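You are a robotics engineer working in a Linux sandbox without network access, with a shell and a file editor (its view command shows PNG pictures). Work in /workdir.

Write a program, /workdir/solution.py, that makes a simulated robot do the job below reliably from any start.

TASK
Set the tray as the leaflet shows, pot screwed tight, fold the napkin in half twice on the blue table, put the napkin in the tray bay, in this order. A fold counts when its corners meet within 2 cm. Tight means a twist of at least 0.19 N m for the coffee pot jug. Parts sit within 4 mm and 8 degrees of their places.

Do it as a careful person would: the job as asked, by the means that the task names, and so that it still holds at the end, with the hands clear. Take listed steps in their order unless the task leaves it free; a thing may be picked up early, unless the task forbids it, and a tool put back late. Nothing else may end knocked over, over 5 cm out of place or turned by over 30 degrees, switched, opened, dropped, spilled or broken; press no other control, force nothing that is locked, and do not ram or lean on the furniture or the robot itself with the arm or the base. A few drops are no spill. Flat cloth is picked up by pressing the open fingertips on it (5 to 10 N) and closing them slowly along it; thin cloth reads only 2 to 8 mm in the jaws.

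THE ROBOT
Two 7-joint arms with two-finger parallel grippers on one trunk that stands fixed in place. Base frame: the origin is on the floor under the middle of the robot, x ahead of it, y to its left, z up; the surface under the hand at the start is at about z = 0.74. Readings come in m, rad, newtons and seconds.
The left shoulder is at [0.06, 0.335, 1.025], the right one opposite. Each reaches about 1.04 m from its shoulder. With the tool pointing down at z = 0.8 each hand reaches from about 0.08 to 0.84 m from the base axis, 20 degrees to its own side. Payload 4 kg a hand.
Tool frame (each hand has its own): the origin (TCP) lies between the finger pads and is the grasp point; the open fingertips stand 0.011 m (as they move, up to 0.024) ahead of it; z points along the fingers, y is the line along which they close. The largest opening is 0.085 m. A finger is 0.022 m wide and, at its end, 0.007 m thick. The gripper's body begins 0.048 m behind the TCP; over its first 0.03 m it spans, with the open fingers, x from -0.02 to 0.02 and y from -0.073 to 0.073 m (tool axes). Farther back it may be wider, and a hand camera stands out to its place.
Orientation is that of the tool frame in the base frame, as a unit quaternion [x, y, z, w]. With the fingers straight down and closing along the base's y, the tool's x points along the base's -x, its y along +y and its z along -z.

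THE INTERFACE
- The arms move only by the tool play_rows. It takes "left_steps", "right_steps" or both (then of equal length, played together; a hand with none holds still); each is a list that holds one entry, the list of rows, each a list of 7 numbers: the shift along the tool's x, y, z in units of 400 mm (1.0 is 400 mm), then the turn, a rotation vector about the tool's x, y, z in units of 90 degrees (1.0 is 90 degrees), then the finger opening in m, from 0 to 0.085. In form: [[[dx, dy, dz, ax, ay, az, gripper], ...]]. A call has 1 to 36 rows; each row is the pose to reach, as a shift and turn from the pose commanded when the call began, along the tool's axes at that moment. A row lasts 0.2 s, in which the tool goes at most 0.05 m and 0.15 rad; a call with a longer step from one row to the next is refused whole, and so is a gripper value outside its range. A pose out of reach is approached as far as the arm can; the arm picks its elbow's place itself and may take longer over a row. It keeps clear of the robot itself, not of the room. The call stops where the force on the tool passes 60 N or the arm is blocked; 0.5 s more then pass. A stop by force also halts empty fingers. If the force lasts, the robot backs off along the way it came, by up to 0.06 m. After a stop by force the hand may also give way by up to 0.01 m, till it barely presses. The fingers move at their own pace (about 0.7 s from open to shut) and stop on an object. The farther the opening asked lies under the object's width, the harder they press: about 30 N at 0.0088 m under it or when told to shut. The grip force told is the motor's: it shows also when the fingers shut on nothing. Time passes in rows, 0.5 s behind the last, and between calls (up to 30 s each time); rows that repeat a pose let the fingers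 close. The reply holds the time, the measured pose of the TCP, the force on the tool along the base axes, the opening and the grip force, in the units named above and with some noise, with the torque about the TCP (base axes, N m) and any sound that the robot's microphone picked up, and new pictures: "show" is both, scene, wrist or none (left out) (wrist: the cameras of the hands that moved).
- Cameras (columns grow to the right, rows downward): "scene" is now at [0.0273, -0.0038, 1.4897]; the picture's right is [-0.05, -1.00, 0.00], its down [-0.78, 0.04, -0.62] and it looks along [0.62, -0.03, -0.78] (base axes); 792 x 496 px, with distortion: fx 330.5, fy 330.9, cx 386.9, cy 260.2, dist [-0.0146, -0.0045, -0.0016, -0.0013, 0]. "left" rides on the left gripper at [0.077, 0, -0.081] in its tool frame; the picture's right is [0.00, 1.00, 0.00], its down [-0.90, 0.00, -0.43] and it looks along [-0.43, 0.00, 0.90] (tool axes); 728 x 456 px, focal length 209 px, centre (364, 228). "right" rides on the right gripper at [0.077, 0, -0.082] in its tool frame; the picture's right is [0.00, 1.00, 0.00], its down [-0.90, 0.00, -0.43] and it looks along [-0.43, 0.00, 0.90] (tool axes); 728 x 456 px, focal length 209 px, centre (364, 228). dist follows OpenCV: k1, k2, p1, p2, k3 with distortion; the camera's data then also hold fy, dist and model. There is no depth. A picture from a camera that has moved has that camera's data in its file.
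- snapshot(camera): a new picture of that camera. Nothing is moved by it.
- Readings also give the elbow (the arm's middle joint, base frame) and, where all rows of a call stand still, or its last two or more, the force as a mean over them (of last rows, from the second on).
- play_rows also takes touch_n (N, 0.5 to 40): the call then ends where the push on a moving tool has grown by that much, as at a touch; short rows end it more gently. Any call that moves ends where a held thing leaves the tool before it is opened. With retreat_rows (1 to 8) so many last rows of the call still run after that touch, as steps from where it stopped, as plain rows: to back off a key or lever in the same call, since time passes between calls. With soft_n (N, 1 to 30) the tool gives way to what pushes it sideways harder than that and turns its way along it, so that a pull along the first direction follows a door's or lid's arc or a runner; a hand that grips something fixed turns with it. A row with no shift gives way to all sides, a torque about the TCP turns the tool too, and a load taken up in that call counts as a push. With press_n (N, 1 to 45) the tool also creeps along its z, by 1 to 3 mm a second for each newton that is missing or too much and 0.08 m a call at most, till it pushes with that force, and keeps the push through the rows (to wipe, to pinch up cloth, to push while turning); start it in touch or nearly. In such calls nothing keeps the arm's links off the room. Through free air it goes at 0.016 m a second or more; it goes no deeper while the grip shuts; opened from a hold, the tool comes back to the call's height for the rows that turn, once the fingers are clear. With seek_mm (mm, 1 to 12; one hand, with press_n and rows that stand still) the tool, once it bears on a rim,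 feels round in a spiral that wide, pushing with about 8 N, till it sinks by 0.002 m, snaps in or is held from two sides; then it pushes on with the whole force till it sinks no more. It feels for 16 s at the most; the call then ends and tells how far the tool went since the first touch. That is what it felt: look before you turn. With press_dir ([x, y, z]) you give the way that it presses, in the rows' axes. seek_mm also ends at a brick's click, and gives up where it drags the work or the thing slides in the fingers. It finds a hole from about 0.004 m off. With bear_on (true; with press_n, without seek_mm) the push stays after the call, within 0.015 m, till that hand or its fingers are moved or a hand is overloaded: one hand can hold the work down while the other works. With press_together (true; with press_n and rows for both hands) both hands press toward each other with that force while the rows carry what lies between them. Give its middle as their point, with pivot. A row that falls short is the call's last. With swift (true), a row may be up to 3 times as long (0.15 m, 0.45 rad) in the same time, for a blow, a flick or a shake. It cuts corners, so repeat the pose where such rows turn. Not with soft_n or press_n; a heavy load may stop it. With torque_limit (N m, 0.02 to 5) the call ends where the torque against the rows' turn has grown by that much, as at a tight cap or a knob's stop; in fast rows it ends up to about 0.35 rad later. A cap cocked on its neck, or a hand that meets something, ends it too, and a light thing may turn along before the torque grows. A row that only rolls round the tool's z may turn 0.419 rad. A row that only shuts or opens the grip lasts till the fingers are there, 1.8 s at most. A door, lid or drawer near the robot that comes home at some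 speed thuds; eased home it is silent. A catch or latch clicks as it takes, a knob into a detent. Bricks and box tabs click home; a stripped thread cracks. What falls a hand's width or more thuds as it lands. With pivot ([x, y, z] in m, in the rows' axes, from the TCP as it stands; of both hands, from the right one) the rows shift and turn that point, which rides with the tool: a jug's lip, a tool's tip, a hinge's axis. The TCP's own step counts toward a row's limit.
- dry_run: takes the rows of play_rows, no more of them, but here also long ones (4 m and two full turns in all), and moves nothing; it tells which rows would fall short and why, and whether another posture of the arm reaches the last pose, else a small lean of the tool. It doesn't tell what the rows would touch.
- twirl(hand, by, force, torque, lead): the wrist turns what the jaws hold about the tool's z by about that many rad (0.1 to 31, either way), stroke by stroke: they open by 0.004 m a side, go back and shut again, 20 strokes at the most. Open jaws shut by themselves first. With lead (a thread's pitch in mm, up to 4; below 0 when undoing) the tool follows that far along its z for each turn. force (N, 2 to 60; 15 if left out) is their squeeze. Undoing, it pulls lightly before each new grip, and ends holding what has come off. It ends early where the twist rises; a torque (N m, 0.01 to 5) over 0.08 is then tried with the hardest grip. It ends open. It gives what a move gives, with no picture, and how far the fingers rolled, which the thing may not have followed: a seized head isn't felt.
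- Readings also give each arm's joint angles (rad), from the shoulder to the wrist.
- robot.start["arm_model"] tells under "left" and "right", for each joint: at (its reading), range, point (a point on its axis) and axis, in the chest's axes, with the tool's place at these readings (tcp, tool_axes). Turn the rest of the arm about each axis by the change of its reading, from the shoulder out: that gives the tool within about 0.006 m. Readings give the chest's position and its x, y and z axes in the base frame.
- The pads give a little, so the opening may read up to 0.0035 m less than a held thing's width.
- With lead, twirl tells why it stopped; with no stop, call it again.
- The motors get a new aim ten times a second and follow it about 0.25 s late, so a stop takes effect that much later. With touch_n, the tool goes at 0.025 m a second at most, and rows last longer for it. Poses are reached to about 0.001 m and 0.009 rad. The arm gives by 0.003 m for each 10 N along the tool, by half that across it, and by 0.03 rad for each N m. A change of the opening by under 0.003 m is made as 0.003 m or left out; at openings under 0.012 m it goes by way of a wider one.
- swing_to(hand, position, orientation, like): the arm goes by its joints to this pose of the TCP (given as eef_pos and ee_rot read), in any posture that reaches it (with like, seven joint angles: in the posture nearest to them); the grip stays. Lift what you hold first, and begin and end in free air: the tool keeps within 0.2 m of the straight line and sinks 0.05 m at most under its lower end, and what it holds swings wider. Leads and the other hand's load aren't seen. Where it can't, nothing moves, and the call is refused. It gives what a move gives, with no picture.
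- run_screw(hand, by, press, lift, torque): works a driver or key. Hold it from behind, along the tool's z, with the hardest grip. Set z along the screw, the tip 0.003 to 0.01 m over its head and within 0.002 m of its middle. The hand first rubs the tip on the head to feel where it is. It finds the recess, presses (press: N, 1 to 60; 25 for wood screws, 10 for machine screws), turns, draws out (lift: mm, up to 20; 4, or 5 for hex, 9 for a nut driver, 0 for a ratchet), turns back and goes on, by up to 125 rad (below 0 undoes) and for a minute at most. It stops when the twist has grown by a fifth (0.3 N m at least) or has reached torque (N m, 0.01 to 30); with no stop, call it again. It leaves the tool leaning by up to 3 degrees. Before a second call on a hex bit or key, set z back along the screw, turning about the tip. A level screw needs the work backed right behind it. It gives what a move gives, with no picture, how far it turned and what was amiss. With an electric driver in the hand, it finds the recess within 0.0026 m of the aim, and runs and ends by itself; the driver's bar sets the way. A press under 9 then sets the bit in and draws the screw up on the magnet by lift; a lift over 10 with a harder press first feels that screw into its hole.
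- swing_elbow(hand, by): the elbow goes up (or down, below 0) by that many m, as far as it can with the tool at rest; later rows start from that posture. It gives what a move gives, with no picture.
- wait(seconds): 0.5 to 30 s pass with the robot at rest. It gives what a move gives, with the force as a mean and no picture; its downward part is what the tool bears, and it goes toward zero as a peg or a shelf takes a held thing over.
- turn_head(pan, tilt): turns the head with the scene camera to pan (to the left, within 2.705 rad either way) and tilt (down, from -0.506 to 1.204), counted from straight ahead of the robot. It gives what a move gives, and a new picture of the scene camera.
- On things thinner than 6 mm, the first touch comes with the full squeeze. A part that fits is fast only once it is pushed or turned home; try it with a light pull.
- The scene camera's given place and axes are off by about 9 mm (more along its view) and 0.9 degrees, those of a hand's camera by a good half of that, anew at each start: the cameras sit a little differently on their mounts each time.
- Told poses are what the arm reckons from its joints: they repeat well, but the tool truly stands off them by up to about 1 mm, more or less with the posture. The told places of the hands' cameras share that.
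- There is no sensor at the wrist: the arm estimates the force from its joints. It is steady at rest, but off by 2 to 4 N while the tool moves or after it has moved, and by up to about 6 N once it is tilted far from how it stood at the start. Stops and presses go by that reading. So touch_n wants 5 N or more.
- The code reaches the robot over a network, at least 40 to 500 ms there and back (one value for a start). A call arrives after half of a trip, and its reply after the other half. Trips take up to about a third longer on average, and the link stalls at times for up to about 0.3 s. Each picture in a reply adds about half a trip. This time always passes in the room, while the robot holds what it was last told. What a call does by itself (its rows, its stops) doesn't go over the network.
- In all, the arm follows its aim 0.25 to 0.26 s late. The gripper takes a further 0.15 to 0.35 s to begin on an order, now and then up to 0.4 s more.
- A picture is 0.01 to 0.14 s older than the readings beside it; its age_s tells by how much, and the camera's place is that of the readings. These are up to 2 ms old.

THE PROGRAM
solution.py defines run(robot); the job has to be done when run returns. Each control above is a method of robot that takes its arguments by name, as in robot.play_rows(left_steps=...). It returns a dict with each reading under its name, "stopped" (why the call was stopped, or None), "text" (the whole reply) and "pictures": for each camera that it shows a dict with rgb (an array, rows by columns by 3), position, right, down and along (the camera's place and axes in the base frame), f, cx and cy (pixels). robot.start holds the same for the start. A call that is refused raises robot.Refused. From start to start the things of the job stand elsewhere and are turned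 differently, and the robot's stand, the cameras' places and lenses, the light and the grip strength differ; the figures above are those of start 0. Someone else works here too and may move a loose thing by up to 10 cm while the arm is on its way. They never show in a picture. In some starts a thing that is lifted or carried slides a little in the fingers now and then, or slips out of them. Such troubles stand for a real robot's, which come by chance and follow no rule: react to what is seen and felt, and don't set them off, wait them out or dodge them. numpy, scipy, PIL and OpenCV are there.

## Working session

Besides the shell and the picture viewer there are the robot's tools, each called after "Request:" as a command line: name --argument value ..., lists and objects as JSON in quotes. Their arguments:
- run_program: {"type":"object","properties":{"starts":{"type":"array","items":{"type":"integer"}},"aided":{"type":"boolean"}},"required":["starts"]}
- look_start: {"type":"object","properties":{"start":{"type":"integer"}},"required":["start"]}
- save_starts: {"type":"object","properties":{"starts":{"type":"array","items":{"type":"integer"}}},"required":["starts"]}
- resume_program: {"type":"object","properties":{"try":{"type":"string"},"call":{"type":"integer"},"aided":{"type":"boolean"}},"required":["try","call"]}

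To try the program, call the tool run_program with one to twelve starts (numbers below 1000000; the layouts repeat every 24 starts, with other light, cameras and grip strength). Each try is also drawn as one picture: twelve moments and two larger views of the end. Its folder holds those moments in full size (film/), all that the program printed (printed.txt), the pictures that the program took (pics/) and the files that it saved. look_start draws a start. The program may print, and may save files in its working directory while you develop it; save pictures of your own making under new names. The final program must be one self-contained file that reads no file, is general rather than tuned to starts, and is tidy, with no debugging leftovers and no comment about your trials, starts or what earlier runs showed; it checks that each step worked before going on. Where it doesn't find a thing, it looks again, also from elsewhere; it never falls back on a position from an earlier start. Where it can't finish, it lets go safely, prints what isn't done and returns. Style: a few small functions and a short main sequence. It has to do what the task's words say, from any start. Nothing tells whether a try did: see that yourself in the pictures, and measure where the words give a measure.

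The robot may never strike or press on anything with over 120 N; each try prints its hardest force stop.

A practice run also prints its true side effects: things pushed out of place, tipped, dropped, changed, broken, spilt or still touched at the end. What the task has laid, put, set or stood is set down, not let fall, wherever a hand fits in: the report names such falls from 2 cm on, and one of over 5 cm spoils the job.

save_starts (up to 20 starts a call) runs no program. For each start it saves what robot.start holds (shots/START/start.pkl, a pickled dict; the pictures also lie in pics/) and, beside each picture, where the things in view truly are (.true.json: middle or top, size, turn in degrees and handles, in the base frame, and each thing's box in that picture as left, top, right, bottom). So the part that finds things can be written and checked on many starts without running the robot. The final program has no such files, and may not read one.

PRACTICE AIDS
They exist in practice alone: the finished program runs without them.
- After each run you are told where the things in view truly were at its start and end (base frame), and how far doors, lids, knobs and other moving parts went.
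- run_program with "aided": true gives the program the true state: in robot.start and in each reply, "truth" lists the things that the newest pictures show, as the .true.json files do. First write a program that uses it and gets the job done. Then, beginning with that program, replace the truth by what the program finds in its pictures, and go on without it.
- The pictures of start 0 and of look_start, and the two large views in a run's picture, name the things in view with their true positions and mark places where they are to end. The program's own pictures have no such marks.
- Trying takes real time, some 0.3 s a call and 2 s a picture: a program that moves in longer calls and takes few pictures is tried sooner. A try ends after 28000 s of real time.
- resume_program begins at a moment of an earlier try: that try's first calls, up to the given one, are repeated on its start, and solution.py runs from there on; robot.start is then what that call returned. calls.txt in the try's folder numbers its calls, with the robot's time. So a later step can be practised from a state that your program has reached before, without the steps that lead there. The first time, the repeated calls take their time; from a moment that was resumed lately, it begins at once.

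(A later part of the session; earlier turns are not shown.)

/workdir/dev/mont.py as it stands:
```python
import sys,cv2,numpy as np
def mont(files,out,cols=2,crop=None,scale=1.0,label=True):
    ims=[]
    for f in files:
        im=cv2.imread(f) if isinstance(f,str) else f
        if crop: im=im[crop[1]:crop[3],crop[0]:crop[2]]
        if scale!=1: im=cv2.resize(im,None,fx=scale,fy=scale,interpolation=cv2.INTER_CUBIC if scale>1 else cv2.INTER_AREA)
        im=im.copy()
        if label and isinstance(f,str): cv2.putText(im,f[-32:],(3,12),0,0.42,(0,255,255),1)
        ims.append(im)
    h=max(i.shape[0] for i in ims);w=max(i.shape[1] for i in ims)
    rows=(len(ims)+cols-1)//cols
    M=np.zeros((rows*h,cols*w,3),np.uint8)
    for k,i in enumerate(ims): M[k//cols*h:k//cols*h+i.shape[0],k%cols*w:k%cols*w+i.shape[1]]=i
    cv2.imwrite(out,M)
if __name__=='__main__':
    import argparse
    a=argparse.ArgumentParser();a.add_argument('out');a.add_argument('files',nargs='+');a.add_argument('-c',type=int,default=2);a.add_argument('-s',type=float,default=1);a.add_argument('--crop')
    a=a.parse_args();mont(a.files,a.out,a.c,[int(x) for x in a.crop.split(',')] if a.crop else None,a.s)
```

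```bash
cd /workdir; sed -e "s/'//g" v/tab.txt | cut -c1-190 | tail -n +171 | awk '/^==/{n=0} {n++; if(n<26) print}' | sed -e 's/tilt: 0, //; s/foot_top_z/z/' | grep -v "^NOTHING" | head -230
```

```text
8 {centre: [0.482, 0.154, 0.758], size: [0.05, 0.05, 0.036], yaw: -94.0, z: [0.74, 0.776]}
9 {centre: [0.556, 0.132, 0.758], size: [0.05, 0.05, 0.036], yaw: -89.0, z: [0.74, 0.776]}
10 {centre: [0.481, -0.033, 0.758], size: [0.05, 0.05, 0.036], yaw: -105.0, z: [0.74, 0.776]}
11 {centre: [0.475, 0.033, 0.758], size: [0.05, 0.05, 0.036], yaw: -84.0, z: [0.74, 0.776]}
12 {centre: [0.533, 0.074, 0.758], size: [0.05, 0.05, 0.036], yaw: -75.0, z: [0.74, 0.776]}
13 {centre: [0.546, 0.134, 0.758], size: [0.05, 0.05, 0.036], yaw: -94.0, z: [0.74, 0.776]}
14 {centre: [0.565, 0.08, 0.758], size: [0.05, 0.05, 0.036], yaw: -142.0, z: [0.74, 0.776]}
15 {centre: [0.473, 0.079, 0.758], size: [0.05, 0.05, 0.036], yaw: -86.0, z: [0.74, 0.776]}
16 {centre: [0.517, 0.04, 0.758], size: [0.05, 0.05, 0.036], yaw: -97.0, z: [0.74, 0.776]}
17 {centre: [0.434, 0.018, 0.758], size: [0.05, 0.05, 0.036], yaw: -81.0, z: [0.74, 0.776]}
18 {centre: [0.525, -0.021, 0.758], size: [0.05, 0.05, 0.036], yaw: -159.0, z: [0.74, 0.776]}
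19 {centre: [0.471, -0.034, 0.758], size: [0.05, 0.05, 0.036], yaw: -80.0, z: [0.74, 0.776]}
20 {centre: [0.522, 0.093, 0.758], size: [0.05, 0.05, 0.036], yaw: -63.0, z: [0.74, 0.776]}
21 {centre: [0.486, 0.067, 0.758], size: [0.05, 0.05, 0.036], yaw: 132.0, z: [0.74, 0.776]}
22 {centre: [0.48, 0.116, 0.758], size: [0.05, 0.05, 0.036], yaw: 168.0, z: [0.74, 0.776]}
23 {centre: [0.477, 0.077, 0.758], size: [0.05, 0.05, 0.036], yaw: -73.0, z: [0.74, 0.776]}
24 {centre: [0.537, 0.089, 0.758], size: [0.05, 0.05, 0.036], yaw: -120.0, z: [0.74, 0.776]}
25 {centre: [0.485, 0.039, 0.758], size: [0.05, 0.05, 0.036], yaw: -88.0, z: [0.74, 0.776]}
== sugar bowl lid
0 {centre: [0.626, 0.066, 0.755], size: [0.046, 0.046, 0.03], yaw: -86.0, z: [0.74, 0.77]}
1 {centre: [0.588, 0.067, 0.755], size: [0.046, 0.046, 0.03], yaw: 145.0, z: [0.74, 0.77]}
2 {centre: [0.522, 0.14, 0.755], size: [0.046, 0.046, 0.03], yaw: -95.0, z: [0.74, 0.77]}
3 {centre: [0.624, -0.128, 0.755], size: [0.046, 0.046, 0.03], yaw: -107.0, z: [0.74, 0.77]}
4 {centre: [0.604, 0.043, 0.755], size: [0.046, 0.046, 0.03], yaw: 86.0, z: [0.74, 0.77]}
5 {centre: [0.548, -0.012, 0.755], size: [0.046, 0.046, 0.03], yaw: -84.0, z: [0.74, 0.77]}
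6 {centre: [0.572, 0.013, 0.755], size: [0.046, 0.046, 0.03], yaw: 155.0, z: [0.74, 0.77]}
7 {centre: [0.538, 0.146, 0.755], size: [0.046, 0.046, 0.03], yaw: -93.0, z: [0.74, 0.77]}
8 {centre: [0.577, 0.095, 0.755], size: [0.046, 0.046, 0.03], yaw: -22.0, z: [0.74, 0.77]}
9 {centre: [0.607, 0.037, 0.755], size: [0.046, 0.046, 0.03], yaw: 84.0, z: [0.74, 0.77]}
10 {centre: [0.615, -0.082, 0.755], size: [0.046, 0.046, 0.03], yaw: -90.0, z: [0.74, 0.77]}
11 {centre: [0.57, 0.042, 0.755], size: [0.046, 0.046, 0.03], yaw: -76.0, z: [0.74, 0.77]}
12 {centre: [0.618, 0.026, 0.755], size: [0.046, 0.046, 0.03], yaw: 121.0, z: [0.74, 0.77]}
13 {centre: [0.653, 0.122, 0.755], size: [0.046, 0.046, 0.03], yaw: -79.0, z: [0.74, 0.77]}
14 {centre: [0.658, -0.006, 0.755], size: [0.046, 0.046, 0.03], yaw: -138.0, z: [0.74, 0.77]}
15 {centre: [0.55, 0.1, 0.755], size: [0.046, 0.046, 0.03], yaw: -95.0, z: [0.74, 0.77]}
16 {centre: [0.51, 0.132, 0.755], size: [0.046, 0.046, 0.03], yaw: -77.0, z: [0.74, 0.77]}
17 {centre: [0.536, 0.031, 0.755], size: [0.046, 0.046, 0.03], yaw: -124.0, z: [0.74, 0.77]}
18 {centre: [0.624, -0.097, 0.755], size: [0.046, 0.046, 0.03], yaw: -89.0, z: [0.74, 0.77]}
19 {centre: [0.579, -0.07, 0.755], size: [0.046, 0.046, 0.03], yaw: -172.0, z: [0.74, 0.77]}
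20 {centre: [0.562, 0.002, 0.755], size: [0.046, 0.046, 0.03], yaw: -168.0, z: [0.74, 0.77]}
21 {centre: [0.563, 0.07, 0.755], size: [0.046, 0.046, 0.03], yaw: -86.0, z: [0.74, 0.77]}
22 {centre: [0.586, 0.079, 0.755], size: [0.046, 0.046, 0.03], yaw: -87.0, z: [0.74, 0.77]}
23 {centre: [0.566, 0.023, 0.755], size: [0.046, 0.046, 0.03], yaw: 42.0, z: [0.74, 0.77]}
== coffee pot jug
0 {centre: [0.532, -0.05, 0.775], size: [0.112, 0.073, 0.07], yaw: 90.0, z: [0.74, 0.81]}
1 {centre: [0.481, -0.056, 0.775], size: [0.112, 0.073, 0.07], yaw: 4.0, z: [0.74, 0.81]}
2 {centre: [0.422, 0.011, 0.775], size: [0.112, 0.073, 0.07], yaw: -155.0, z: [0.74, 0.81]}
3 {centre: [0.529, -0.2, 0.775], size: [0.112, 0.073, 0.07], yaw: 96.0, z: [0.74, 0.81]}
4 {centre: [0.413, -0.094, 0.775], size: [0.112, 0.073, 0.07], yaw: -115.0, z: [0.74, 0.81]}
5 {centre: [0.41, -0.106, 0.775], size: [0.112, 0.073, 0.07], yaw: 100.0, z: [0.74, 0.81]}
6 {centre: [0.463, -0.073, 0.775], size: [0.112, 0.073, 0.07], yaw: 90.0, z: [0.74, 0.81]}
7 {centre: [0.495, 0.015, 0.775], size: [0.112, 0.073, 0.07], yaw: 93.0, z: [0.74, 0.81]}
8 {centre: [0.451, 0.01, 0.775], size: [0.112, 0.073, 0.07], yaw: -115.0, z: [0.74, 0.81]}
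9 {centre: [0.479, 0.002, 0.775], size: [0.112, 0.073, 0.07], yaw: 90.0, z: [0.74, 0.81]}
10 {centre: [0.473, -0.139, 0.775], size: [0.112, 0.073, 0.07], yaw: -22.0, z: [0.74, 0.81]}
11 {centre: [0.478, -0.08, 0.775], size: [0.112, 0.073, 0.07], yaw: 94.0, z: [0.74, 0.81]}
12 {centre: [0.522, -0.048, 0.775], size: [0.112, 0.073, 0.07], yaw: 94.0, z: [0.74, 0.81]}
13 {centre: [0.55, 0.006, 0.775], size: [0.112, 0.073, 0.07], yaw: 91.0, z: [0.74, 0.81]}
14 {centre: [0.49, -0.045, 0.775], size: [0.112, 0.073, 0.07], yaw: 90.0, z: [0.74, 0.81]}
15 {centre: [0.452, -0.035, 0.775], size: [0.112, 0.073, 0.07], yaw: -132.0, z: [0.74, 0.81]}
16 {centre: [0.425, 0.013, 0.775], size: [0.112, 0.073, 0.07], yaw: 97.0, z: [0.74, 0.81]}
17 {centre: [0.498, -0.09, 0.775], size: [0.112, 0.073, 0.07], yaw: 93.0, z: [0.74, 0.81]}
18 {centre: [0.518, -0.13, 0.775], size: [0.112, 0.073, 0.07], yaw: -11.0, z: [0.74, 0.81]}
19 {centre: [0.487, -0.141, 0.775], size: [0.112, 0.073, 0.07], yaw: 89.0, z: [0.74, 0.81]}
20 {centre: [0.477, -0.035, 0.775], size: [0.112, 0.073, 0.07], yaw: 95.0, z: [0.74, 0.81]}
21 {centre: [0.486, -0.042, 0.775], size: [0.112, 0.073, 0.07], yaw: 93.0, z: [0.74, 0.81]}
22 {centre: [0.454, -0.005, 0.775], size: [0.112, 0.073, 0.07], yaw: -1.0, z: [0.74, 0.81]}
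23 {centre: [0.47, -0.036, 0.775], size: [0.112, 0.073, 0.07], yaw: 83.0, z: [0.74, 0.81]}
== napkin
0 {centre: [0.713, 0.273, 0.74], corners: [[0.872, 0.411, 0.742], [0.57, 0.443, 0.741], [0.545, 0.141, 0.741], [0.847, 0.11, 0.741]], top_z: 0.742, lies_open: 1.0}
1 {centre: [0.599, 0.327, 0.74], corners: [[0.775, 0.211, 0.741], [0.71, 0.506, 0.742], [0.412, 0.447, 0.741], [0.477, 0.152, 0.741]], top_z: 0.742, lies_open: 1.0}
2 {centre: [0.539, 0.376, 0.74], corners: [[0.703, 0.508, 0.742], [0.402, 0.551, 0.741], [0.366, 0.251, 0.741], [0.667, 0.208, 0.741]], top_z: 0.742, lies_open: 1.0}
3 {centre: [0.678, 0.186, 0.74], corners: [[0.86, 0.291, 0.742], [0.57, 0.38, 0.741], [0.487, 0.089, 0.741], [0.778, 0.0, 0.741]], top_z: 0.742, lies_open: 1.0}
4 {centre: [0.547, 0.244, 0.74], corners: [[0.697, 0.392, 0.742], [0.394, 0.404, 0.741], [0.387, 0.102, 0.741], [0.691, 0.09, 0.741]], top_z: 0.742, lies_open: 1.0}
5 {centre: [0.571, 0.205, 0.74], corners: [[0.758, 0.108, 0.741], [0.664, 0.395, 0.742], [0.374, 0.306, 0.741], [0.467, 0.019, 0.741]], top_z: 0.742, lies_open: 1.0}
6 {centre: [0.624, 0.297, 0.74], corners: [[0.794, 0.422, 0.742], [0.495, 0.477, 0.741], [0.446, 0.179, 0.741], [0.745, 0.124, 0.741]], top_z: 0.742, lies_open: 1.0}
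7 {centre: [0.647, 0.371, 0.74], corners: [[0.824, 0.256, 0.741], [0.758, 0.551, 0.742], [0.46, 0.49, 0.741], [0.526, 0.195, 0.741]], top_z: 0.742, lies_open: 1.0}
8 {centre: [0.634, 0.382, 0.74], corners: [[0.805, 0.259, 0.741], [0.753, 0.557, 0.742], [0.452, 0.509, 0.741], [0.505, 0.212, 0.741]], top_z: 0.742, lies_open: 1.0}
9 {centre: [0.669, 0.37, 0.74], corners: [[0.85, 0.263, 0.741], [0.772, 0.554, 0.742], [0.477, 0.481, 0.741], [0.556, 0.189, 0.741]], top_z: 0.742, lies_open: 1.0}
10 {centre: [0.696, 0.169, 0.74], corners: [[0.846, 0.317, 0.742], [0.542, 0.329, 0.741], [0.537, 0.027, 0.741], [0.84, 0.015, 0.741]], top_z: 0.742, lies_open: 1.0}
11 {centre: [0.677, 0.253, 0.74], corners: [[0.827, 0.105, 0.741], [0.821, 0.407, 0.742], [0.517, 0.406, 0.741], [0.524, 0.104, 0.741]], top_z: 0.742, lies_open: 1.0}
12 {centre: [0.651, 0.292, 0.74], corners: [[0.804, 0.147, 0.741], [0.792, 0.449, 0.742], [0.488, 0.443, 0.741], [0.501, 0.141, 0.741]], top_z: 0.742, lies_open: 1.0}
13 {centre: [0.732, 0.372, 0.74], corners: [[0.917, 0.271, 0.741], [0.829, 0.56, 0.742], [0.537, 0.477, 0.741], [0.625, 0.188, 0.741]], top_z: 0.742, lies_open: 1.0}
14 {centre: [0.573, 0.311, 0.74], corners: [[0.721, 0.161, 0.741], [0.72, 0.463, 0.742], [0.416, 0.468, 0.741], [0.417, 0.165, 0.741]], top_z: 0.742, lies_open: 1.0}
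15 {centre: [0.66, 0.341, 0.74], corners: [[0.856, 0.263, 0.741], [0.734, 0.539, 0.742], [0.454, 0.422, 0.741], [0.576, 0.145, 0.741]], top_z: 0.742, lies_open: 1.0}
16 {centre: [0.556, 0.343, 0.74], corners: [[0.706, 0.492, 0.742], [0.402, 0.503, 0.741], [0.397, 0.2, 0.741], [0.701, 0.19, 0.741]], top_z: 0.742, lies_open: 1.0}
17 {centre: [0.649, 0.276, 0.74], corners: [[0.828, 0.387, 0.742], [0.535, 0.466, 0.741], [0.462, 0.173, 0.741], [0.755, 0.094, 0.741]], top_z: 0.742, lies_open: 1.0}
18 {centre: [0.686, 0.198, 0.74], corners: [[0.839, 0.053, 0.741], [0.827, 0.355, 0.742], [0.523, 0.349, 0.741], [0.535, 0.047, 0.741]], top_z: 0.742, lies_open: 1.0}
19 {centre: [0.606, 0.219, 0.74], corners: [[0.755, 0.07, 0.741], [0.751, 0.372, 0.742], [0.447, 0.374, 0.741], [0.452, 0.071, 0.741]], top_z: 0.742, lies_open: 1.0}
20 {centre: [0.672, 0.279, 0.74], corners: [[0.831, 0.141, 0.741], [0.806, 0.442, 0.742], [0.503, 0.422, 0.741], [0.528, 0.121, 0.741]], top_z: 0.742, lies_open: 1.0}
21 {centre: [0.604, 0.334, 0.74], corners: [[0.783, 0.445, 0.742], [0.49, 0.524, 0.741], [0.417, 0.231, 0.741], [0.71, 0.152, 0.741]], top_z: 0.742, lies_open: 1.0}
22 {centre: [0.609, 0.391, 0.74], corners: [[0.796, 0.489, 0.742], [0.509, 0.589, 0.741], [0.416, 0.301, 0.741], [0.703, 0.202, 0.741]], top_z: 0.742, lies_open: 1.0}
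23 {centre: [0.635, 0.305, 0.74], corners: [[0.797, 0.171, 0.741], [0.765, 0.471, 0.742], [0.463, 0.445, 0.741], [0.495, 0.144, 0.741]], top_z: 0.742, lies_open: 1.0}
== blue table
0 {top: [0.815, 0.0, 0.74], size: [1.38, 0.7], yaw: -90.0}
1 {top: [0.765, 0.0, 0.74], size: [1.38, 0.7], yaw: -90.0}
2 {top: [0.715, 0.05, 0.74], size: [1.38, 0.7], yaw: -90.0}
3 {top: [0.815, -0.15, 0.74], size: [1.38, 0.7], yaw: -90.0}
4 {top: [0.715, -0.05, 0.74], size: [1.38, 0.7], yaw: -90.0}
6 {top: [0.765, -0.05, 0.74], size: [1.38, 0.7], yaw: -90.0}
7 {top: [0.765, 0.05, 0.74], size: [1.38, 0.7], yaw: -90.0}
8 {top: [0.765, 0.05, 0.74], size: [1.38, 0.7], yaw: -90.0}
9 {top: [0.765, 0.05, 0.74], size: [1.38, 0.7], yaw: -90.0}
10 {top: [0.765, -0.1, 0.74], size: [1.38, 0.7], yaw: -90.0}
11 {top: [0.765, -0.05, 0.74], size: [1.38, 0.7], yaw: -90.0}
12 {top: [0.815, 0.0, 0.74], size: [1.38, 0.7], yaw: -90.0}
13 {top: [0.815, 0.05, 0.74], size: [1.38, 0.7], yaw: -90.0}
14 {top: [0.765, 0.0, 0.74], size: [1.38, 0.7], yaw: -90.0}
15 {top: [0.765, 0.0, 0.74], size: [1.38, 0.7], yaw: -90.0}
16 {top: [0.715, 0.05, 0.74], size: [1.38, 0.7], yaw: -90.0}
17 {top: [0.765, -0.05, 0.74], size: [1.38, 0.7], yaw: -90.0}
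18 {top: [0.815, -0.1, 0.74], size: [1.38, 0.7], yaw: -90.0}
19 {top: [0.765, -0.1, 0.74], size: [1.38, 0.7], yaw: -90.0}
20 {top: [0.765, 0.0, 0.74], size: [1.38, 0.7], yaw: -90.0}
21 {top: [0.765, 0.0, 0.74], size: [1.38, 0.7], yaw: -90.0}
22 {top: [0.765, 0.05, 0.74], size: [1.38, 0.7], yaw: -90.0}
23 {top: [0.765, 0.0, 0.74], size: [1.38, 0.7], yaw: -90.0}
24 {top: [0.815, 0.0, 0.74], size: [1.38, 0.7], yaw: -90.0}
== tray bay
0 {top: [0.72, -0.332, 0.745], size: [0.21, 0.214], yaw: -90.0}
1 {top: [0.67, -0.332, 0.745], size: [0.21, 0.214], yaw: -90.0}
2 {top: [0.62, -0.282, 0.745], size: [0.21, 0.214], yaw: -90.0}
3 {top: [0.72, -0.482, 0.745], size: [0.21, 0.214], yaw: -90.0}
4 {top: [0.62, -0.382, 0.745], size: [0.21, 0.214], yaw: -90.0}
5 {top: [0.62, -0.432, 0.745], size: [0.21, 0.214], yaw: -90.0}
6 {top: [0.67, -0.382, 0.745], size: [0.21, 0.214], yaw: -90.0}
7 {top: [0.67, -0.282, 0.745], size: [0.21, 0.214], yaw: -90.0}
8 {top: [0.67, -0.282, 0.745], size: [0.21, 0.214], yaw: -90.0}
9 {top: [0.67, -0.282, 0.745], size: [0.21, 0.214], yaw: -90.0}
10 {top: [0.67, -0.432, 0.745], size: [0.21, 0.214], yaw: -90.0}
11 {top: [0.67, -0.382, 0.745], size: [0.21, 0.214], yaw: -90.0}
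12 {top: [0.72, -0.332, 0.745], size: [0.21, 0.214], yaw: -90.0}
13 {top: [0.72, -0.282, 0.745], size: [0.21, 0.214], yaw: -90.0}
14 {top: [0.67, -0.332, 0.745], size: [0.21, 0.214], yaw: -90.0}
15 {top: [0.67, -0.332, 0.745], size: [0.21, 0.214], yaw: -90.0}
16 {top: [0.62, -0.282, 0.745], size: [0.21, 0.214], yaw: -90.0}
17 {top: [0.67, -0.382, 0.745], size: [0.21, 0.214], yaw: -90.0}
18 {top: [0.72, -0.432, 0.745], size: [0.21, 0.214], yaw: -90.0}
19 {top: [0.67, -0.432, 0.745], size: [0.21, 0.214], yaw: -90.0}
20 {top: [0.67, -0.332, 0.745], size: [0.21, 0.214], yaw: -90.0}
21 {top: [0.67, -0.332, 0.745], size: [0.21, 0.214], yaw: -90.0}
22 {top: [0.67, -0.282, 0.745], size: [0.21, 0.214], yaw: -90.0}
23 {top: [0.67, -0.332, 0.745], size: [0.21, 0.214], yaw: -90.0}
== funnel rest
0 {centre: [0.53, -0.19, 0.759], size: [0.13, 0.056, 0.039], yaw: -90.0, z: [0.74, 0.779]}
1 {centre: [0.474, -0.195, 0.759], size: [0.13, 0.056, 0.039], yaw: -94.0, z: [0.74, 0.779]}
2 {centre: [0.41, -0.159, 0.759], size: [0.13, 0.056, 0.039], yaw: -89.0, z: [0.74, 0.779]}
3 {centre: [0.516, -0.423, 0.759], size: [0.13, 0.056, 0.039], yaw: -96.0, z: [0.74, 0.779]}
4 {centre: [0.452, -0.316, 0.759], size: [0.13, 0.056, 0.039], yaw: -83.0, z: [0.74, 0.779]}
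5 {centre: [0.427, -0.279, 0.759], size: [0.13, 0.056, 0.039], yaw: -86.0, z: [0.74, 0.779]}
6 {centre: [0.468, -0.232, 0.759], size: [0.13, 0.056, 0.039], yaw: -86.0, z: [0.74, 0.779]}
7 {centre: [0.486, -0.151, 0.759], size: [0.13, 0.056, 0.039], yaw: -90.0, z: [0.74, 0.779]}
8 {centre: [0.482, -0.162, 0.759], size: [0.13, 0.056, 0.039], yaw: -99.0, z: [0.74, 0.779]}
9 {centre: [0.476, -0.144, 0.759], size: [0.13, 0.056, 0.039], yaw: -86.0, z: [0.74, 0.779]}
10 {centre: [0.485, -0.303, 0.759], size: [0.13, 0.056, 0.039], yaw: -85.0, z: [0.74, 0.779]}
11 {centre: [0.501, -0.24, 0.759], size: [0.13, 0.056, 0.039], yaw: -99.0, z: [0.74, 0.779]}
12 {centre: [0.522, -0.198, 0.759], size: [0.13, 0.056, 0.039], yaw: -87.0, z: [0.74, 0.779]}
13 {centre: [0.539, -0.136, 0.759], size: [0.13, 0.056, 0.039], yaw: -82.0, z: [0.74, 0.779]}
14 {centre: [0.478, -0.188, 0.759], size: [0.13, 0.056, 0.039], yaw: -87.0, z: [0.74, 0.779]}
15 {centre: [0.501, -0.216, 0.759], size: [0.13, 0.056, 0.039], yaw: -89.0, z: [0.74, 0.779]}
16 {centre: [0.455, -0.132, 0.759], size: [0.13, 0.056, 0.039], yaw: -95.0, z: [0.74, 0.779]}
17 {centre: [0.471, -0.253, 0.759], size: [0.13, 0.056, 0.039], yaw: -74.0, z: [0.74, 0.779]}
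18 {centre: [0.524, -0.284, 0.759], size: [0.13, 0.056, 0.039], yaw: -102.0, z: [0.74, 0.779]}
19 {centre: [0.491, -0.35, 0.759], size: [0.13, 0.056, 0.039], yaw: -97.0, z: [0.74, 0.779]}
20 {centre: [0.491, -0.192, 0.759], size: [0.13, 0.056, 0.039], yaw: -89.0, z: [0.74, 0.779]}
21 {centre: [0.491, -0.212, 0.759], size: [0.13, 0.056, 0.039], yaw: -90.0, z: [0.74, 0.779]}
22 {centre: [0.483, -0.153, 0.759], size: [0.13, 0.056, 0.039], yaw: -85.0, z: [0.74, 0.779]}
23 {centre: [0.498, -0.191, 0.759], size: [0.13, 0.056, 0.039], yaw: -83.0, z: [0.74, 0.779]}
== coffee tray
0 {centre: [0.72, -0.25, 0.75], size: [0.39, 0.23, 0.02], yaw: -90.0, z: [0.74, 0.76]}
1 {centre: [0.67, -0.25, 0.75], size: [0.39, 0.23, 0.02], yaw: -90.0, z: [0.74, 0.76]}
2 {centre: [0.62, -0.2, 0.75], size: [0.39, 0.23, 0.02], yaw: -90.0, z: [0.74, 0.76]}
3 {centre: [0.72, -0.4, 0.75], size: [0.39, 0.23, 0.02], yaw: -90.0, z: [0.74, 0.76]}
4 {centre: [0.62, -0.3, 0.75], size: [0.39, 0.23, 0.02], yaw: -90.0, z: [0.74, 0.76]}
5 {centre: [0.62, -0.35, 0.75], size: [0.39, 0.23, 0.02], yaw: -90.0, z: [0.74, 0.76]}
6 {centre: [0.67, -0.3, 0.75], size: [0.39, 0.23, 0.02], yaw: -90.0, z: [0.74, 0.76]}
7 {centre: [0.67, -0.2, 0.75], size: [0.39, 0.23, 0.02], yaw: -90.0, z: [0.74, 0.76]}
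8 {centre: [0.67, -0.2, 0.75], size: [0.39, 0.23, 0.02], yaw: -90.0, z: [0.74, 0.76]}
9 {centre: [0.67, -0.2, 0.75], size: [0.39, 0.23, 0.02], yaw: -90.0, z: [0.74, 0.76]}
10 {centre: [0.67, -0.35, 0.75], size: [0.39, 0.23, 0.02], yaw: -90.0, z: [0.74, 0.76]}
11 {centre: [0.67, -0.3, 0.75], size: [0.39, 0.23, 0.02], yaw: -90.0, z: [0.74, 0.76]}
12 {centre: [0.72, -0.25, 0.75], size: [0.39, 0.23, 0.02], yaw: -90.0, z: [0.74, 0.76]}
13 {centre: [0.72, -0.2, 0.75], size: [0.39, 0.23, 0.02], yaw: -90.0, z: [0.74, 0.76]}
14 {centre: [0.67, -0.25, 0.75], size: [0.39, 0.23, 0.02], yaw: -90.0, z: [0.74, 0.76]}
15 {centre: [0.67, -0.25, 0.75], size: [0.39, 0.23, 0.02], yaw: -90.0, z: [0.74, 0.76]}
16 {centre: [0.62, -0.2, 0.75], size: [0.39, 0.23, 0.02], yaw: -90.0, z: [0.74, 0.76]}
17 {centre: [0.67, -0.3, 0.75], size: [0.39, 0.23, 0.02], yaw: -90.0, z: [0.74, 0.76]}
18 {centre: [0.72, -0.35, 0.75], size: [0.39, 0.23, 0.02], yaw: -90.0, z: [0.74, 0.76]}
19 {centre: [0.67, -0.35, 0.75], size: [0.39, 0.23, 0.02], yaw: -90.0, z: [0.74, 0.76]}
20 {centre: [0.67, -0.25, 0.75], size: [0.39, 0.23, 0.02], yaw: -90.0, z: [0.74, 0.76]}
21 {centre: [0.67, -0.25, 0.75], size: [0.39, 0.23, 0.02], yaw: -90.0, z: [0.74, 0.76]}
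22 {centre: [0.67, -0.2, 0.75], size: [0.39, 0.23, 0.02], yaw: -90.0, z: [0.74, 0.76]}
23 {centre: [0.67, -0.25, 0.75], size: [0.39, 0.23, 0.02], yaw: -90.0, z: [0.74, 0.76]}
== coffee tray leaflet
5 {centre: [0.889, -0.34, 0.873], size: [0.42, 0.193, 0.265], yaw: -96.0, z: [0.74, 1.005]}
16 {centre: [0.901, -0.206, 0.873], size: [0.42, 0.193, 0.265], yaw: -95.0, z: [0.74, 1.005]}
```

```bash
cd /workdir; cat > dev/base.py <<'E'
import numpy as np, cv2, pickle
from scipy.spatial.transform import Rotation as Rot

def down(yaw=0.0, lean=0.0):
    """Tool axes: fingers down, camera on the -x side, turned by yaw about z; lean tips the fingers away from the camera's side."""
    R0 = np.diag([-1.0, 1.0, -1.0])
    return Rot.from_euler('z', yaw).as_matrix() @ Rot.from_euler('y', -lean).as_matrix() @ R0

class Arm:
    def __init__(s, robot, name):
        s.robot, s.name = robot, name
        s.grip = 0.085
        s.read(robot.start)
    def read(s, r):
        s.r = r
        s.p = np.array(r[s.name + '_eef_pos']); s.R = Rot.from_quat(r[s.name + '_ee_rot']).as_matrix()
        s.F = np.array(r[s.name + '_wrist_force']); s.T = np.array(r[s.name + '_torque']); s.w = r[s.name + '_gripper_width']
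        s.q = np.array(r[s.name + '_joint angles'])
        return r
    def rows(s, p=None, R=None, grip=None, step=0.04, turn=0.13, n=None):
        p = s.p if p is None else np.array(p, float); R = s.R if R is None else R
        if grip is not None: s.grip = grip
        d = s.R.T @ (p - s.p); a = Rot.from_matrix(s.R.T @ R).as_rotvec()
        n = n or max(1, int(np.ceil(max(np.linalg.norm(d) / step, np.linalg.norm(a) / turn))))
        return [[*(d * k / n / 0.4), *(a * k / n / (np.pi / 2)), s.grip] for k in range(1, n + 1)]
    def play(s, rows, **kw):
        return s.read(s.robot.play_rows(**{s.name + '_steps': [[[float(x) for x in r] for r in rows]]}, **kw))
    def go(s, p=None, R=None, grip=None, step=0.04, turn=0.13, fine=False, **kw):
        p = s.p if p is None else np.array(p, float); R = s.R if R is None else R
        for _ in range(5):
            rows = s.rows(p, R, grip, step, turn)
            r = s.play(rows[:36], **kw)
            if len(rows) <= 36 or r['stopped']: break
        if fine and not r['stopped']:
            r = s.play(s.rows(p, R))
        return r
    def snap(s):
        return s.robot.snapshot(camera=s.name)['pictures'][s.name]
    def st(s):
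        return f"{s.name} p={np.round(s.p,4)} F={np.round(s.F,1)} T={np.round(s.T,3)} w={s.w:.4f} q={np.round(s.q,2)} stop={s.r['stopped']}"

def truth(r, name):
    return [t for t in r['truth'] if t['name'] == name]
E
cat > dev/e1.py <<'E'
def run(robot):
    L, Rr = Arm(robot, 'left'), Arm(robot, 'right')
    T = robot.start['truth']
    print(T)
    def c(n, i=0): return np.array([t for t in T if t['name'] == n][i]['centre'])
    L.go([0.45, 0.4, 1.05])
    for n in ['coffee pot boiler', 'coffee pot lid', 'sugar bowl lid', 'blue sugar bowl', 'coffee pot jug', 'coffee funnel', 'filter gasket', 'demitasse']:
        p = c(n)
        r = Rr.go([p[0] + 0.01, p[1], 0.845], down(), fine=True); print(n, Rr.st())
        Rr.snap()
    print(r['text'])
    Rr.go([0.76, -0.14, 0.83], down(), fine=True); Rr.snap(); print(Rr.st())
    Rr.go([0.68, -0.14, 0.83], down(), fine=True); Rr.snap(); print(Rr.st())
    Rr.go([0.68, -0.2, 0.95], down(0, 0), fine=True); Rr.snap(); print(Rr.st())
    for y in (-0.15, -0.3):
        Rr.go([0.80, y, 0.86], down(0, 0.7), fine=True); Rr.snap(); print(Rr.st())
    Rr.go([0.80, -0.22, 0.93], down(0, 0.7), fine=True); Rr.snap(); print(Rr.st())
E
cat dev/base.py dev/e1.py > solution.py
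```

```text
(no output)
```

Request:
run_program --starts '[0]' --aided true

```text
start 0: the program ran to its end; ended at 43 s after 43 calls; force stops 0; side effects: none; picture: runs/003_start0/film.png
truly, at the start (base frame, m): coffee pot boiler middle [0.812, 0.027, 0.772], turned -70.0 degrees; coffee funnel middle [0.53, -0.155, 0.779], turned -90.0 degrees; filter gasket middle [0.53, -0.225, 0.762], turned -90.0 degrees; coffee pot lid middle [0.706, 0.012, 0.757], turned -91.0 degrees; demitasse middle [0.522, -0.329, 0.762], turned 122.0 degrees; demitasse middle [0.596, -0.519, 0.762], turned -87.0 degrees; blue sugar bowl middle [0.537, 0.089, 0.758], turned -120.0 degrees; sugar bowl lid middle [0.626, 0.066, 0.755], turned -86.0 degrees; coffee pot jug middle [0.532, -0.05, 0.775], turned 90.0 degrees; napkin middle [0.713, 0.273, 0.74], its own corners [[0.57, 0.443, 0.741], [0.545, 0.141, 0.741], [0.847, 0.11, 0.741], [0.872, 0.411, 0.742]], 100% lying open; blue table top [0.815, 0.0, 0.74], turned -90.0 degrees; tray bay top [0.72, -0.332, 0.745], turned -90.0 degrees; funnel rest middle [0.53, -0.19, 0.759], turned -90.0 degrees; coffee tray middle [0.72, -0.25, 0.75], turned -90.0 degrees
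truly, at the end (base frame, m): coffee pot boiler middle [0.812, 0.027, 0.772], turned -70.0 degrees; coffee funnel middle [0.53, -0.155, 0.779], turned -90.0 degrees; filter gasket middle [0.53, -0.225, 0.762], turned -90.0 degrees; coffee pot lid middle [0.706, 0.012, 0.757], turned -91.0 degrees; demitasse middle [0.522, -0.329, 0.762], turned 122.0 degrees; demitasse middle [0.596, -0.519, 0.762], turned -87.0 degrees; blue sugar bowl middle [0.537, 0.089, 0.758], turned -120.0 degrees; sugar bowl lid middle [0.626, 0.066, 0.755], turned -86.0 degrees; coffee pot jug middle [0.532, -0.05, 0.775], turned 90.0 degrees; napkin middle [0.713, 0.273, 0.74], its own corners [[0.57, 0.443, 0.741], [0.545, 0.141, 0.741], [0.847, 0.11, 0.741], [0.872, 0.411, 0.742]], 100% lying open; blue table top [0.815, 0.0, 0.74], turned -90.0 degrees; tray bay top [0.72, -0.332, 0.745], turned -90.0 degrees; coffee tray middle [0.72, -0.25, 0.75], turned -90.0 degrees; coffee tray leaflet middle [1.025, -0.111, 0.873], turned -99.0 degrees; funnel rest middle [0.53, -0.19, 0.759], turned -90.0 degrees
=[ 0.06  0.03 -0.07] w=0.0851 q=[ 0.45  1.27 -0.87  0.47  0.81  1.56  2.34] stop=None
blue sugar bowl right p=[0.5471 0.0894 0.8449] F=[ 1.1 -1.1 -0.5] T=[ 0.03  0.15 -0.06] w=0.0851 q=[ 0.4   1.13 -0.91  0.92  0.81  1.38  2.04] stop=None
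coffee pot jug right p=[ 0.5424 -0.05    0.8443] F=[ 0.6 -0.4 -0.9] T=[-0.09  0.04  0.19] w=0.0851 q=[ 0.08  0.99 -0.94  1.35  0.81  1.21  2.06] stop=None
coffee funnel right p=[ 0.5396 -0.155   0.8445] F=[ 0.4  0.6 -0.2] T=[-0.13  0.22 -0.09] w=0.0851 q=[-0.17  0.92 -0.97  1.54  0.81  1.13  2.16] stop=None
filter gasket right p=[ 0.5394 -0.2254  0.8445] F=[ 1.  -0.7  0.9] T=[-0.01  0.29  0.04] w=0.0851 q=[-0.34  0.9  -1.    1.61  0.83  1.11  2.26] stop=None
demitasse right p=[ 0.5319 -0.3291  0.8447] F=[ 1.2 -1.2 -1.1] T=[0.18 0.21 0.07] w=0.0851 q=[-0.58  0.87 -1.02  1.69  0.84  1.07  2.44] stop=None
time: 23.8
left_eef_pos: [0.4497, 0.4001, 1.0505]
left_ee_rot: [0.0, 1.0, 0.0, 0.001]
left_wrist_force: [-1.1, -0.8, -1.1]
left_torque: [0.25, -0.14, 0.28]
left_gripper_width: 0.0851
left_grip_force: 0.0
left_joint angles: [-0.824, 0.328, -0.876, 1.576, 0.257, 1.358, 3.061]
left_elbow: [0.143, 0.431, 1.4249]
right_eef_pos: [0.5319, -0.3291, 0.8447]
right_ee_rot: [0.0, 1.0, -0.001, 0.003]
right_wrist_force: [1.2, -1.2, -1.1]
right_torque: [0.18, 0.21, 0.07]
right_gripper_width: 0.0851
right_grip_force: 0.0
right_joint angles: [-0.583, 0.871, -1.016, 1.691, 0.84, 1.07, 2.435]
right_elbow: [0.321, -0.512, 1.3001]
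right joints allow a turn about the tool's z of: [6.283, -0.873]
chest position: [0.0, 0.0, 1.0248]
chest axes: [[1.0, 0.0, 0.0], [0.0, 1.0, 0.0], [0.0, 0.0, 1.0]]
head pan, tilt: [-0.045, 0.901]
right p=[ 0.7605 -0.1399  0.8298] F=[ 1.6 -0.1 -0.1] T=[-0.04  0.12  0.08] w=0.0851 q=[ 0.24  1.4  -0.87  0.09  0.86  1.68  2.83] stop=None
right p=[ 0.6801 -0.1396  0.8289] F=[ 0.6 -1.1 -0.5] T=[0.06 0.13 0.07] w=0.0851 q=[ 0.    1.17 -0.92  0.9   0.84  1.39  2.46] stop=None
right p=[ 0.6806 -0.2003  0.9509] F=[ 0.  -0.9 -0.8] T=[-0.01 -0.01 -0.05] w=0.0851 q=[-0.08  1.02 -0.95  0.8   0.77  1.58  2.6 ] stop=None
right p=[ 0.8001 -0.1503  0.8595] F=[ 1.3 -1.  -2.1] T=[-0.07  0.03  0.22] w=0.0851 q=[ 0.04  0.95 -0.52  1.36  1.39  0.56  1.8 ] stop=None
right p=[ 0.8006 -0.301   0.8597] F=[ 0.8 -0.6  0.1] T=[-0.07  0.22  0.25] w=0.0851 q=[-0.23  0.9  -0.51  1.47  1.38  0.37  1.96] stop=None
right p=[ 0.8002 -0.2197  0.9309] F=[ 2.  -0.5 -0.2] T=[-0.01  0.28  0.11] w=0.0851 q=[-0.14  0.85 -0.66  1.37  1.23  0.6   2.08] stop=None
```

```bash
cd /workdir; ls runs/003_start0 runs/003_start0/pics; head -c 1500 runs/003_start0/calls.txt; grep -v '^\[{' runs/003_start0/printed.txt | head -4; python3 dev/mont.py v/a.png $(ls runs/003_start0/pics/*right.png | sed -n 2,9p) -c 4 --crop 214,60,514,360 -s 1.6;  python3 dev/mont.py v/b.png $(ls runs/003_start0/pics/*right.png | sed -n 10,15p) -c 2 -s 1.3
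```

```text
runs/003_start0:
calls.txt
film
film.png
pics
printed.txt
solution.py

runs/003_start0/pics:
000_left.json
000_left.png
000_right.json
000_right.png
000_scene.json
000_scene.png
005_right.json
005_right.png
008_right.json
008_right.png
012_right.json
012_right.png
015_right.json
015_right.png
019_right.json
019_right.png
022_right.json
022_right.png
025_right.json
025_right.png
029_right.json
029_right.png
033_right.json
033_right.png
036_right.json
036_right.png
040_right.json
040_right.png
043_right.json
043_right.png
047_right.json
047_right.png
050_right.json
050_right.png
1 1.9 s play_rows
2 4.9 s play_rows
3 5.9 s play_rows
4 6.1 s snapshot
5 7.3 s play_rows
6 8.2 s play_rows
7 8.4 s snapshot
8 10.2 s play_rows
9 11.1 s play_rows
10 11.3 s snapshot
11 12.7 s play_rows
12 13.6 s play_rows
13 13.8 s snapshot
14 15.4 s play_rows
15 16.3 s play_rows
16 16.5 s snapshot
17 18.1 s play_rows
18 19.0 s play_rows
19 19.2 s snapshot
20 20.4 s play_rows
21 21.3 s play_rows
22 21.5 s snapshot
23 22.9 s play_rows
24 23.8 s play_rows
25 24.0 s snapshot
26 27.2 s play_rows
27 28.1 s play_rows
28 28.3 s snapshot
29 30.2 s play_rows
30 31.1 s play_rows
31 31.3 s snapshot
32 33.0 s play_rows
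33 33.9 s play_rows
34 34.1 s snapshot
35 36.3 s play_rows
36 37.2 s play_rows
37 37.4 s snapshot
38 39.0 s play_rows
39 39.9 s play_rows
40 40.1 s snapshot
41 41.5 s play_rows
42 42.4 s play_rows
43 42.6 s snapshot
coffee pot boiler right p=[ 0.7313 -0.0807  0.8924] F=[-0.4 -1.1 -0.6] T=[ 0.04 -0.08 -0.03] w=0.0851 q=[ 0.35  1.33 -0.81  0.04  0.8   1.78  2.76] stop=None
coffee pot lid right p=[ 0.7198 -0.0316  0.8656] F=[ 0.8  0.3 -0.4] T=[-0.16  0.09  0.13] w=0.0851 q=[ 0.42  1.37 -0.79  0.02  0.79  1.74  2.7 ] stop=None
sugar bowl lid right p=[0.6358 0.0666 0.8459] F=[ 0.5 -0.4 -0.7] T=[ 0.06  0.03 -0.07] w=0.0851 q=[ 0.45  1.27 -0.87  0.47  0.81  1.56  2.34] stop=None
blue sugar bowl right p=[0.5471 0.0894 0.8449] F=[ 1.1 -1.1 -0.5] T=[ 0.03  0.15 -0.06] w=0.0851 q=[ 0.4   1.13 -0.91  0.92  0.81  1.38  2.04] stop=None
```

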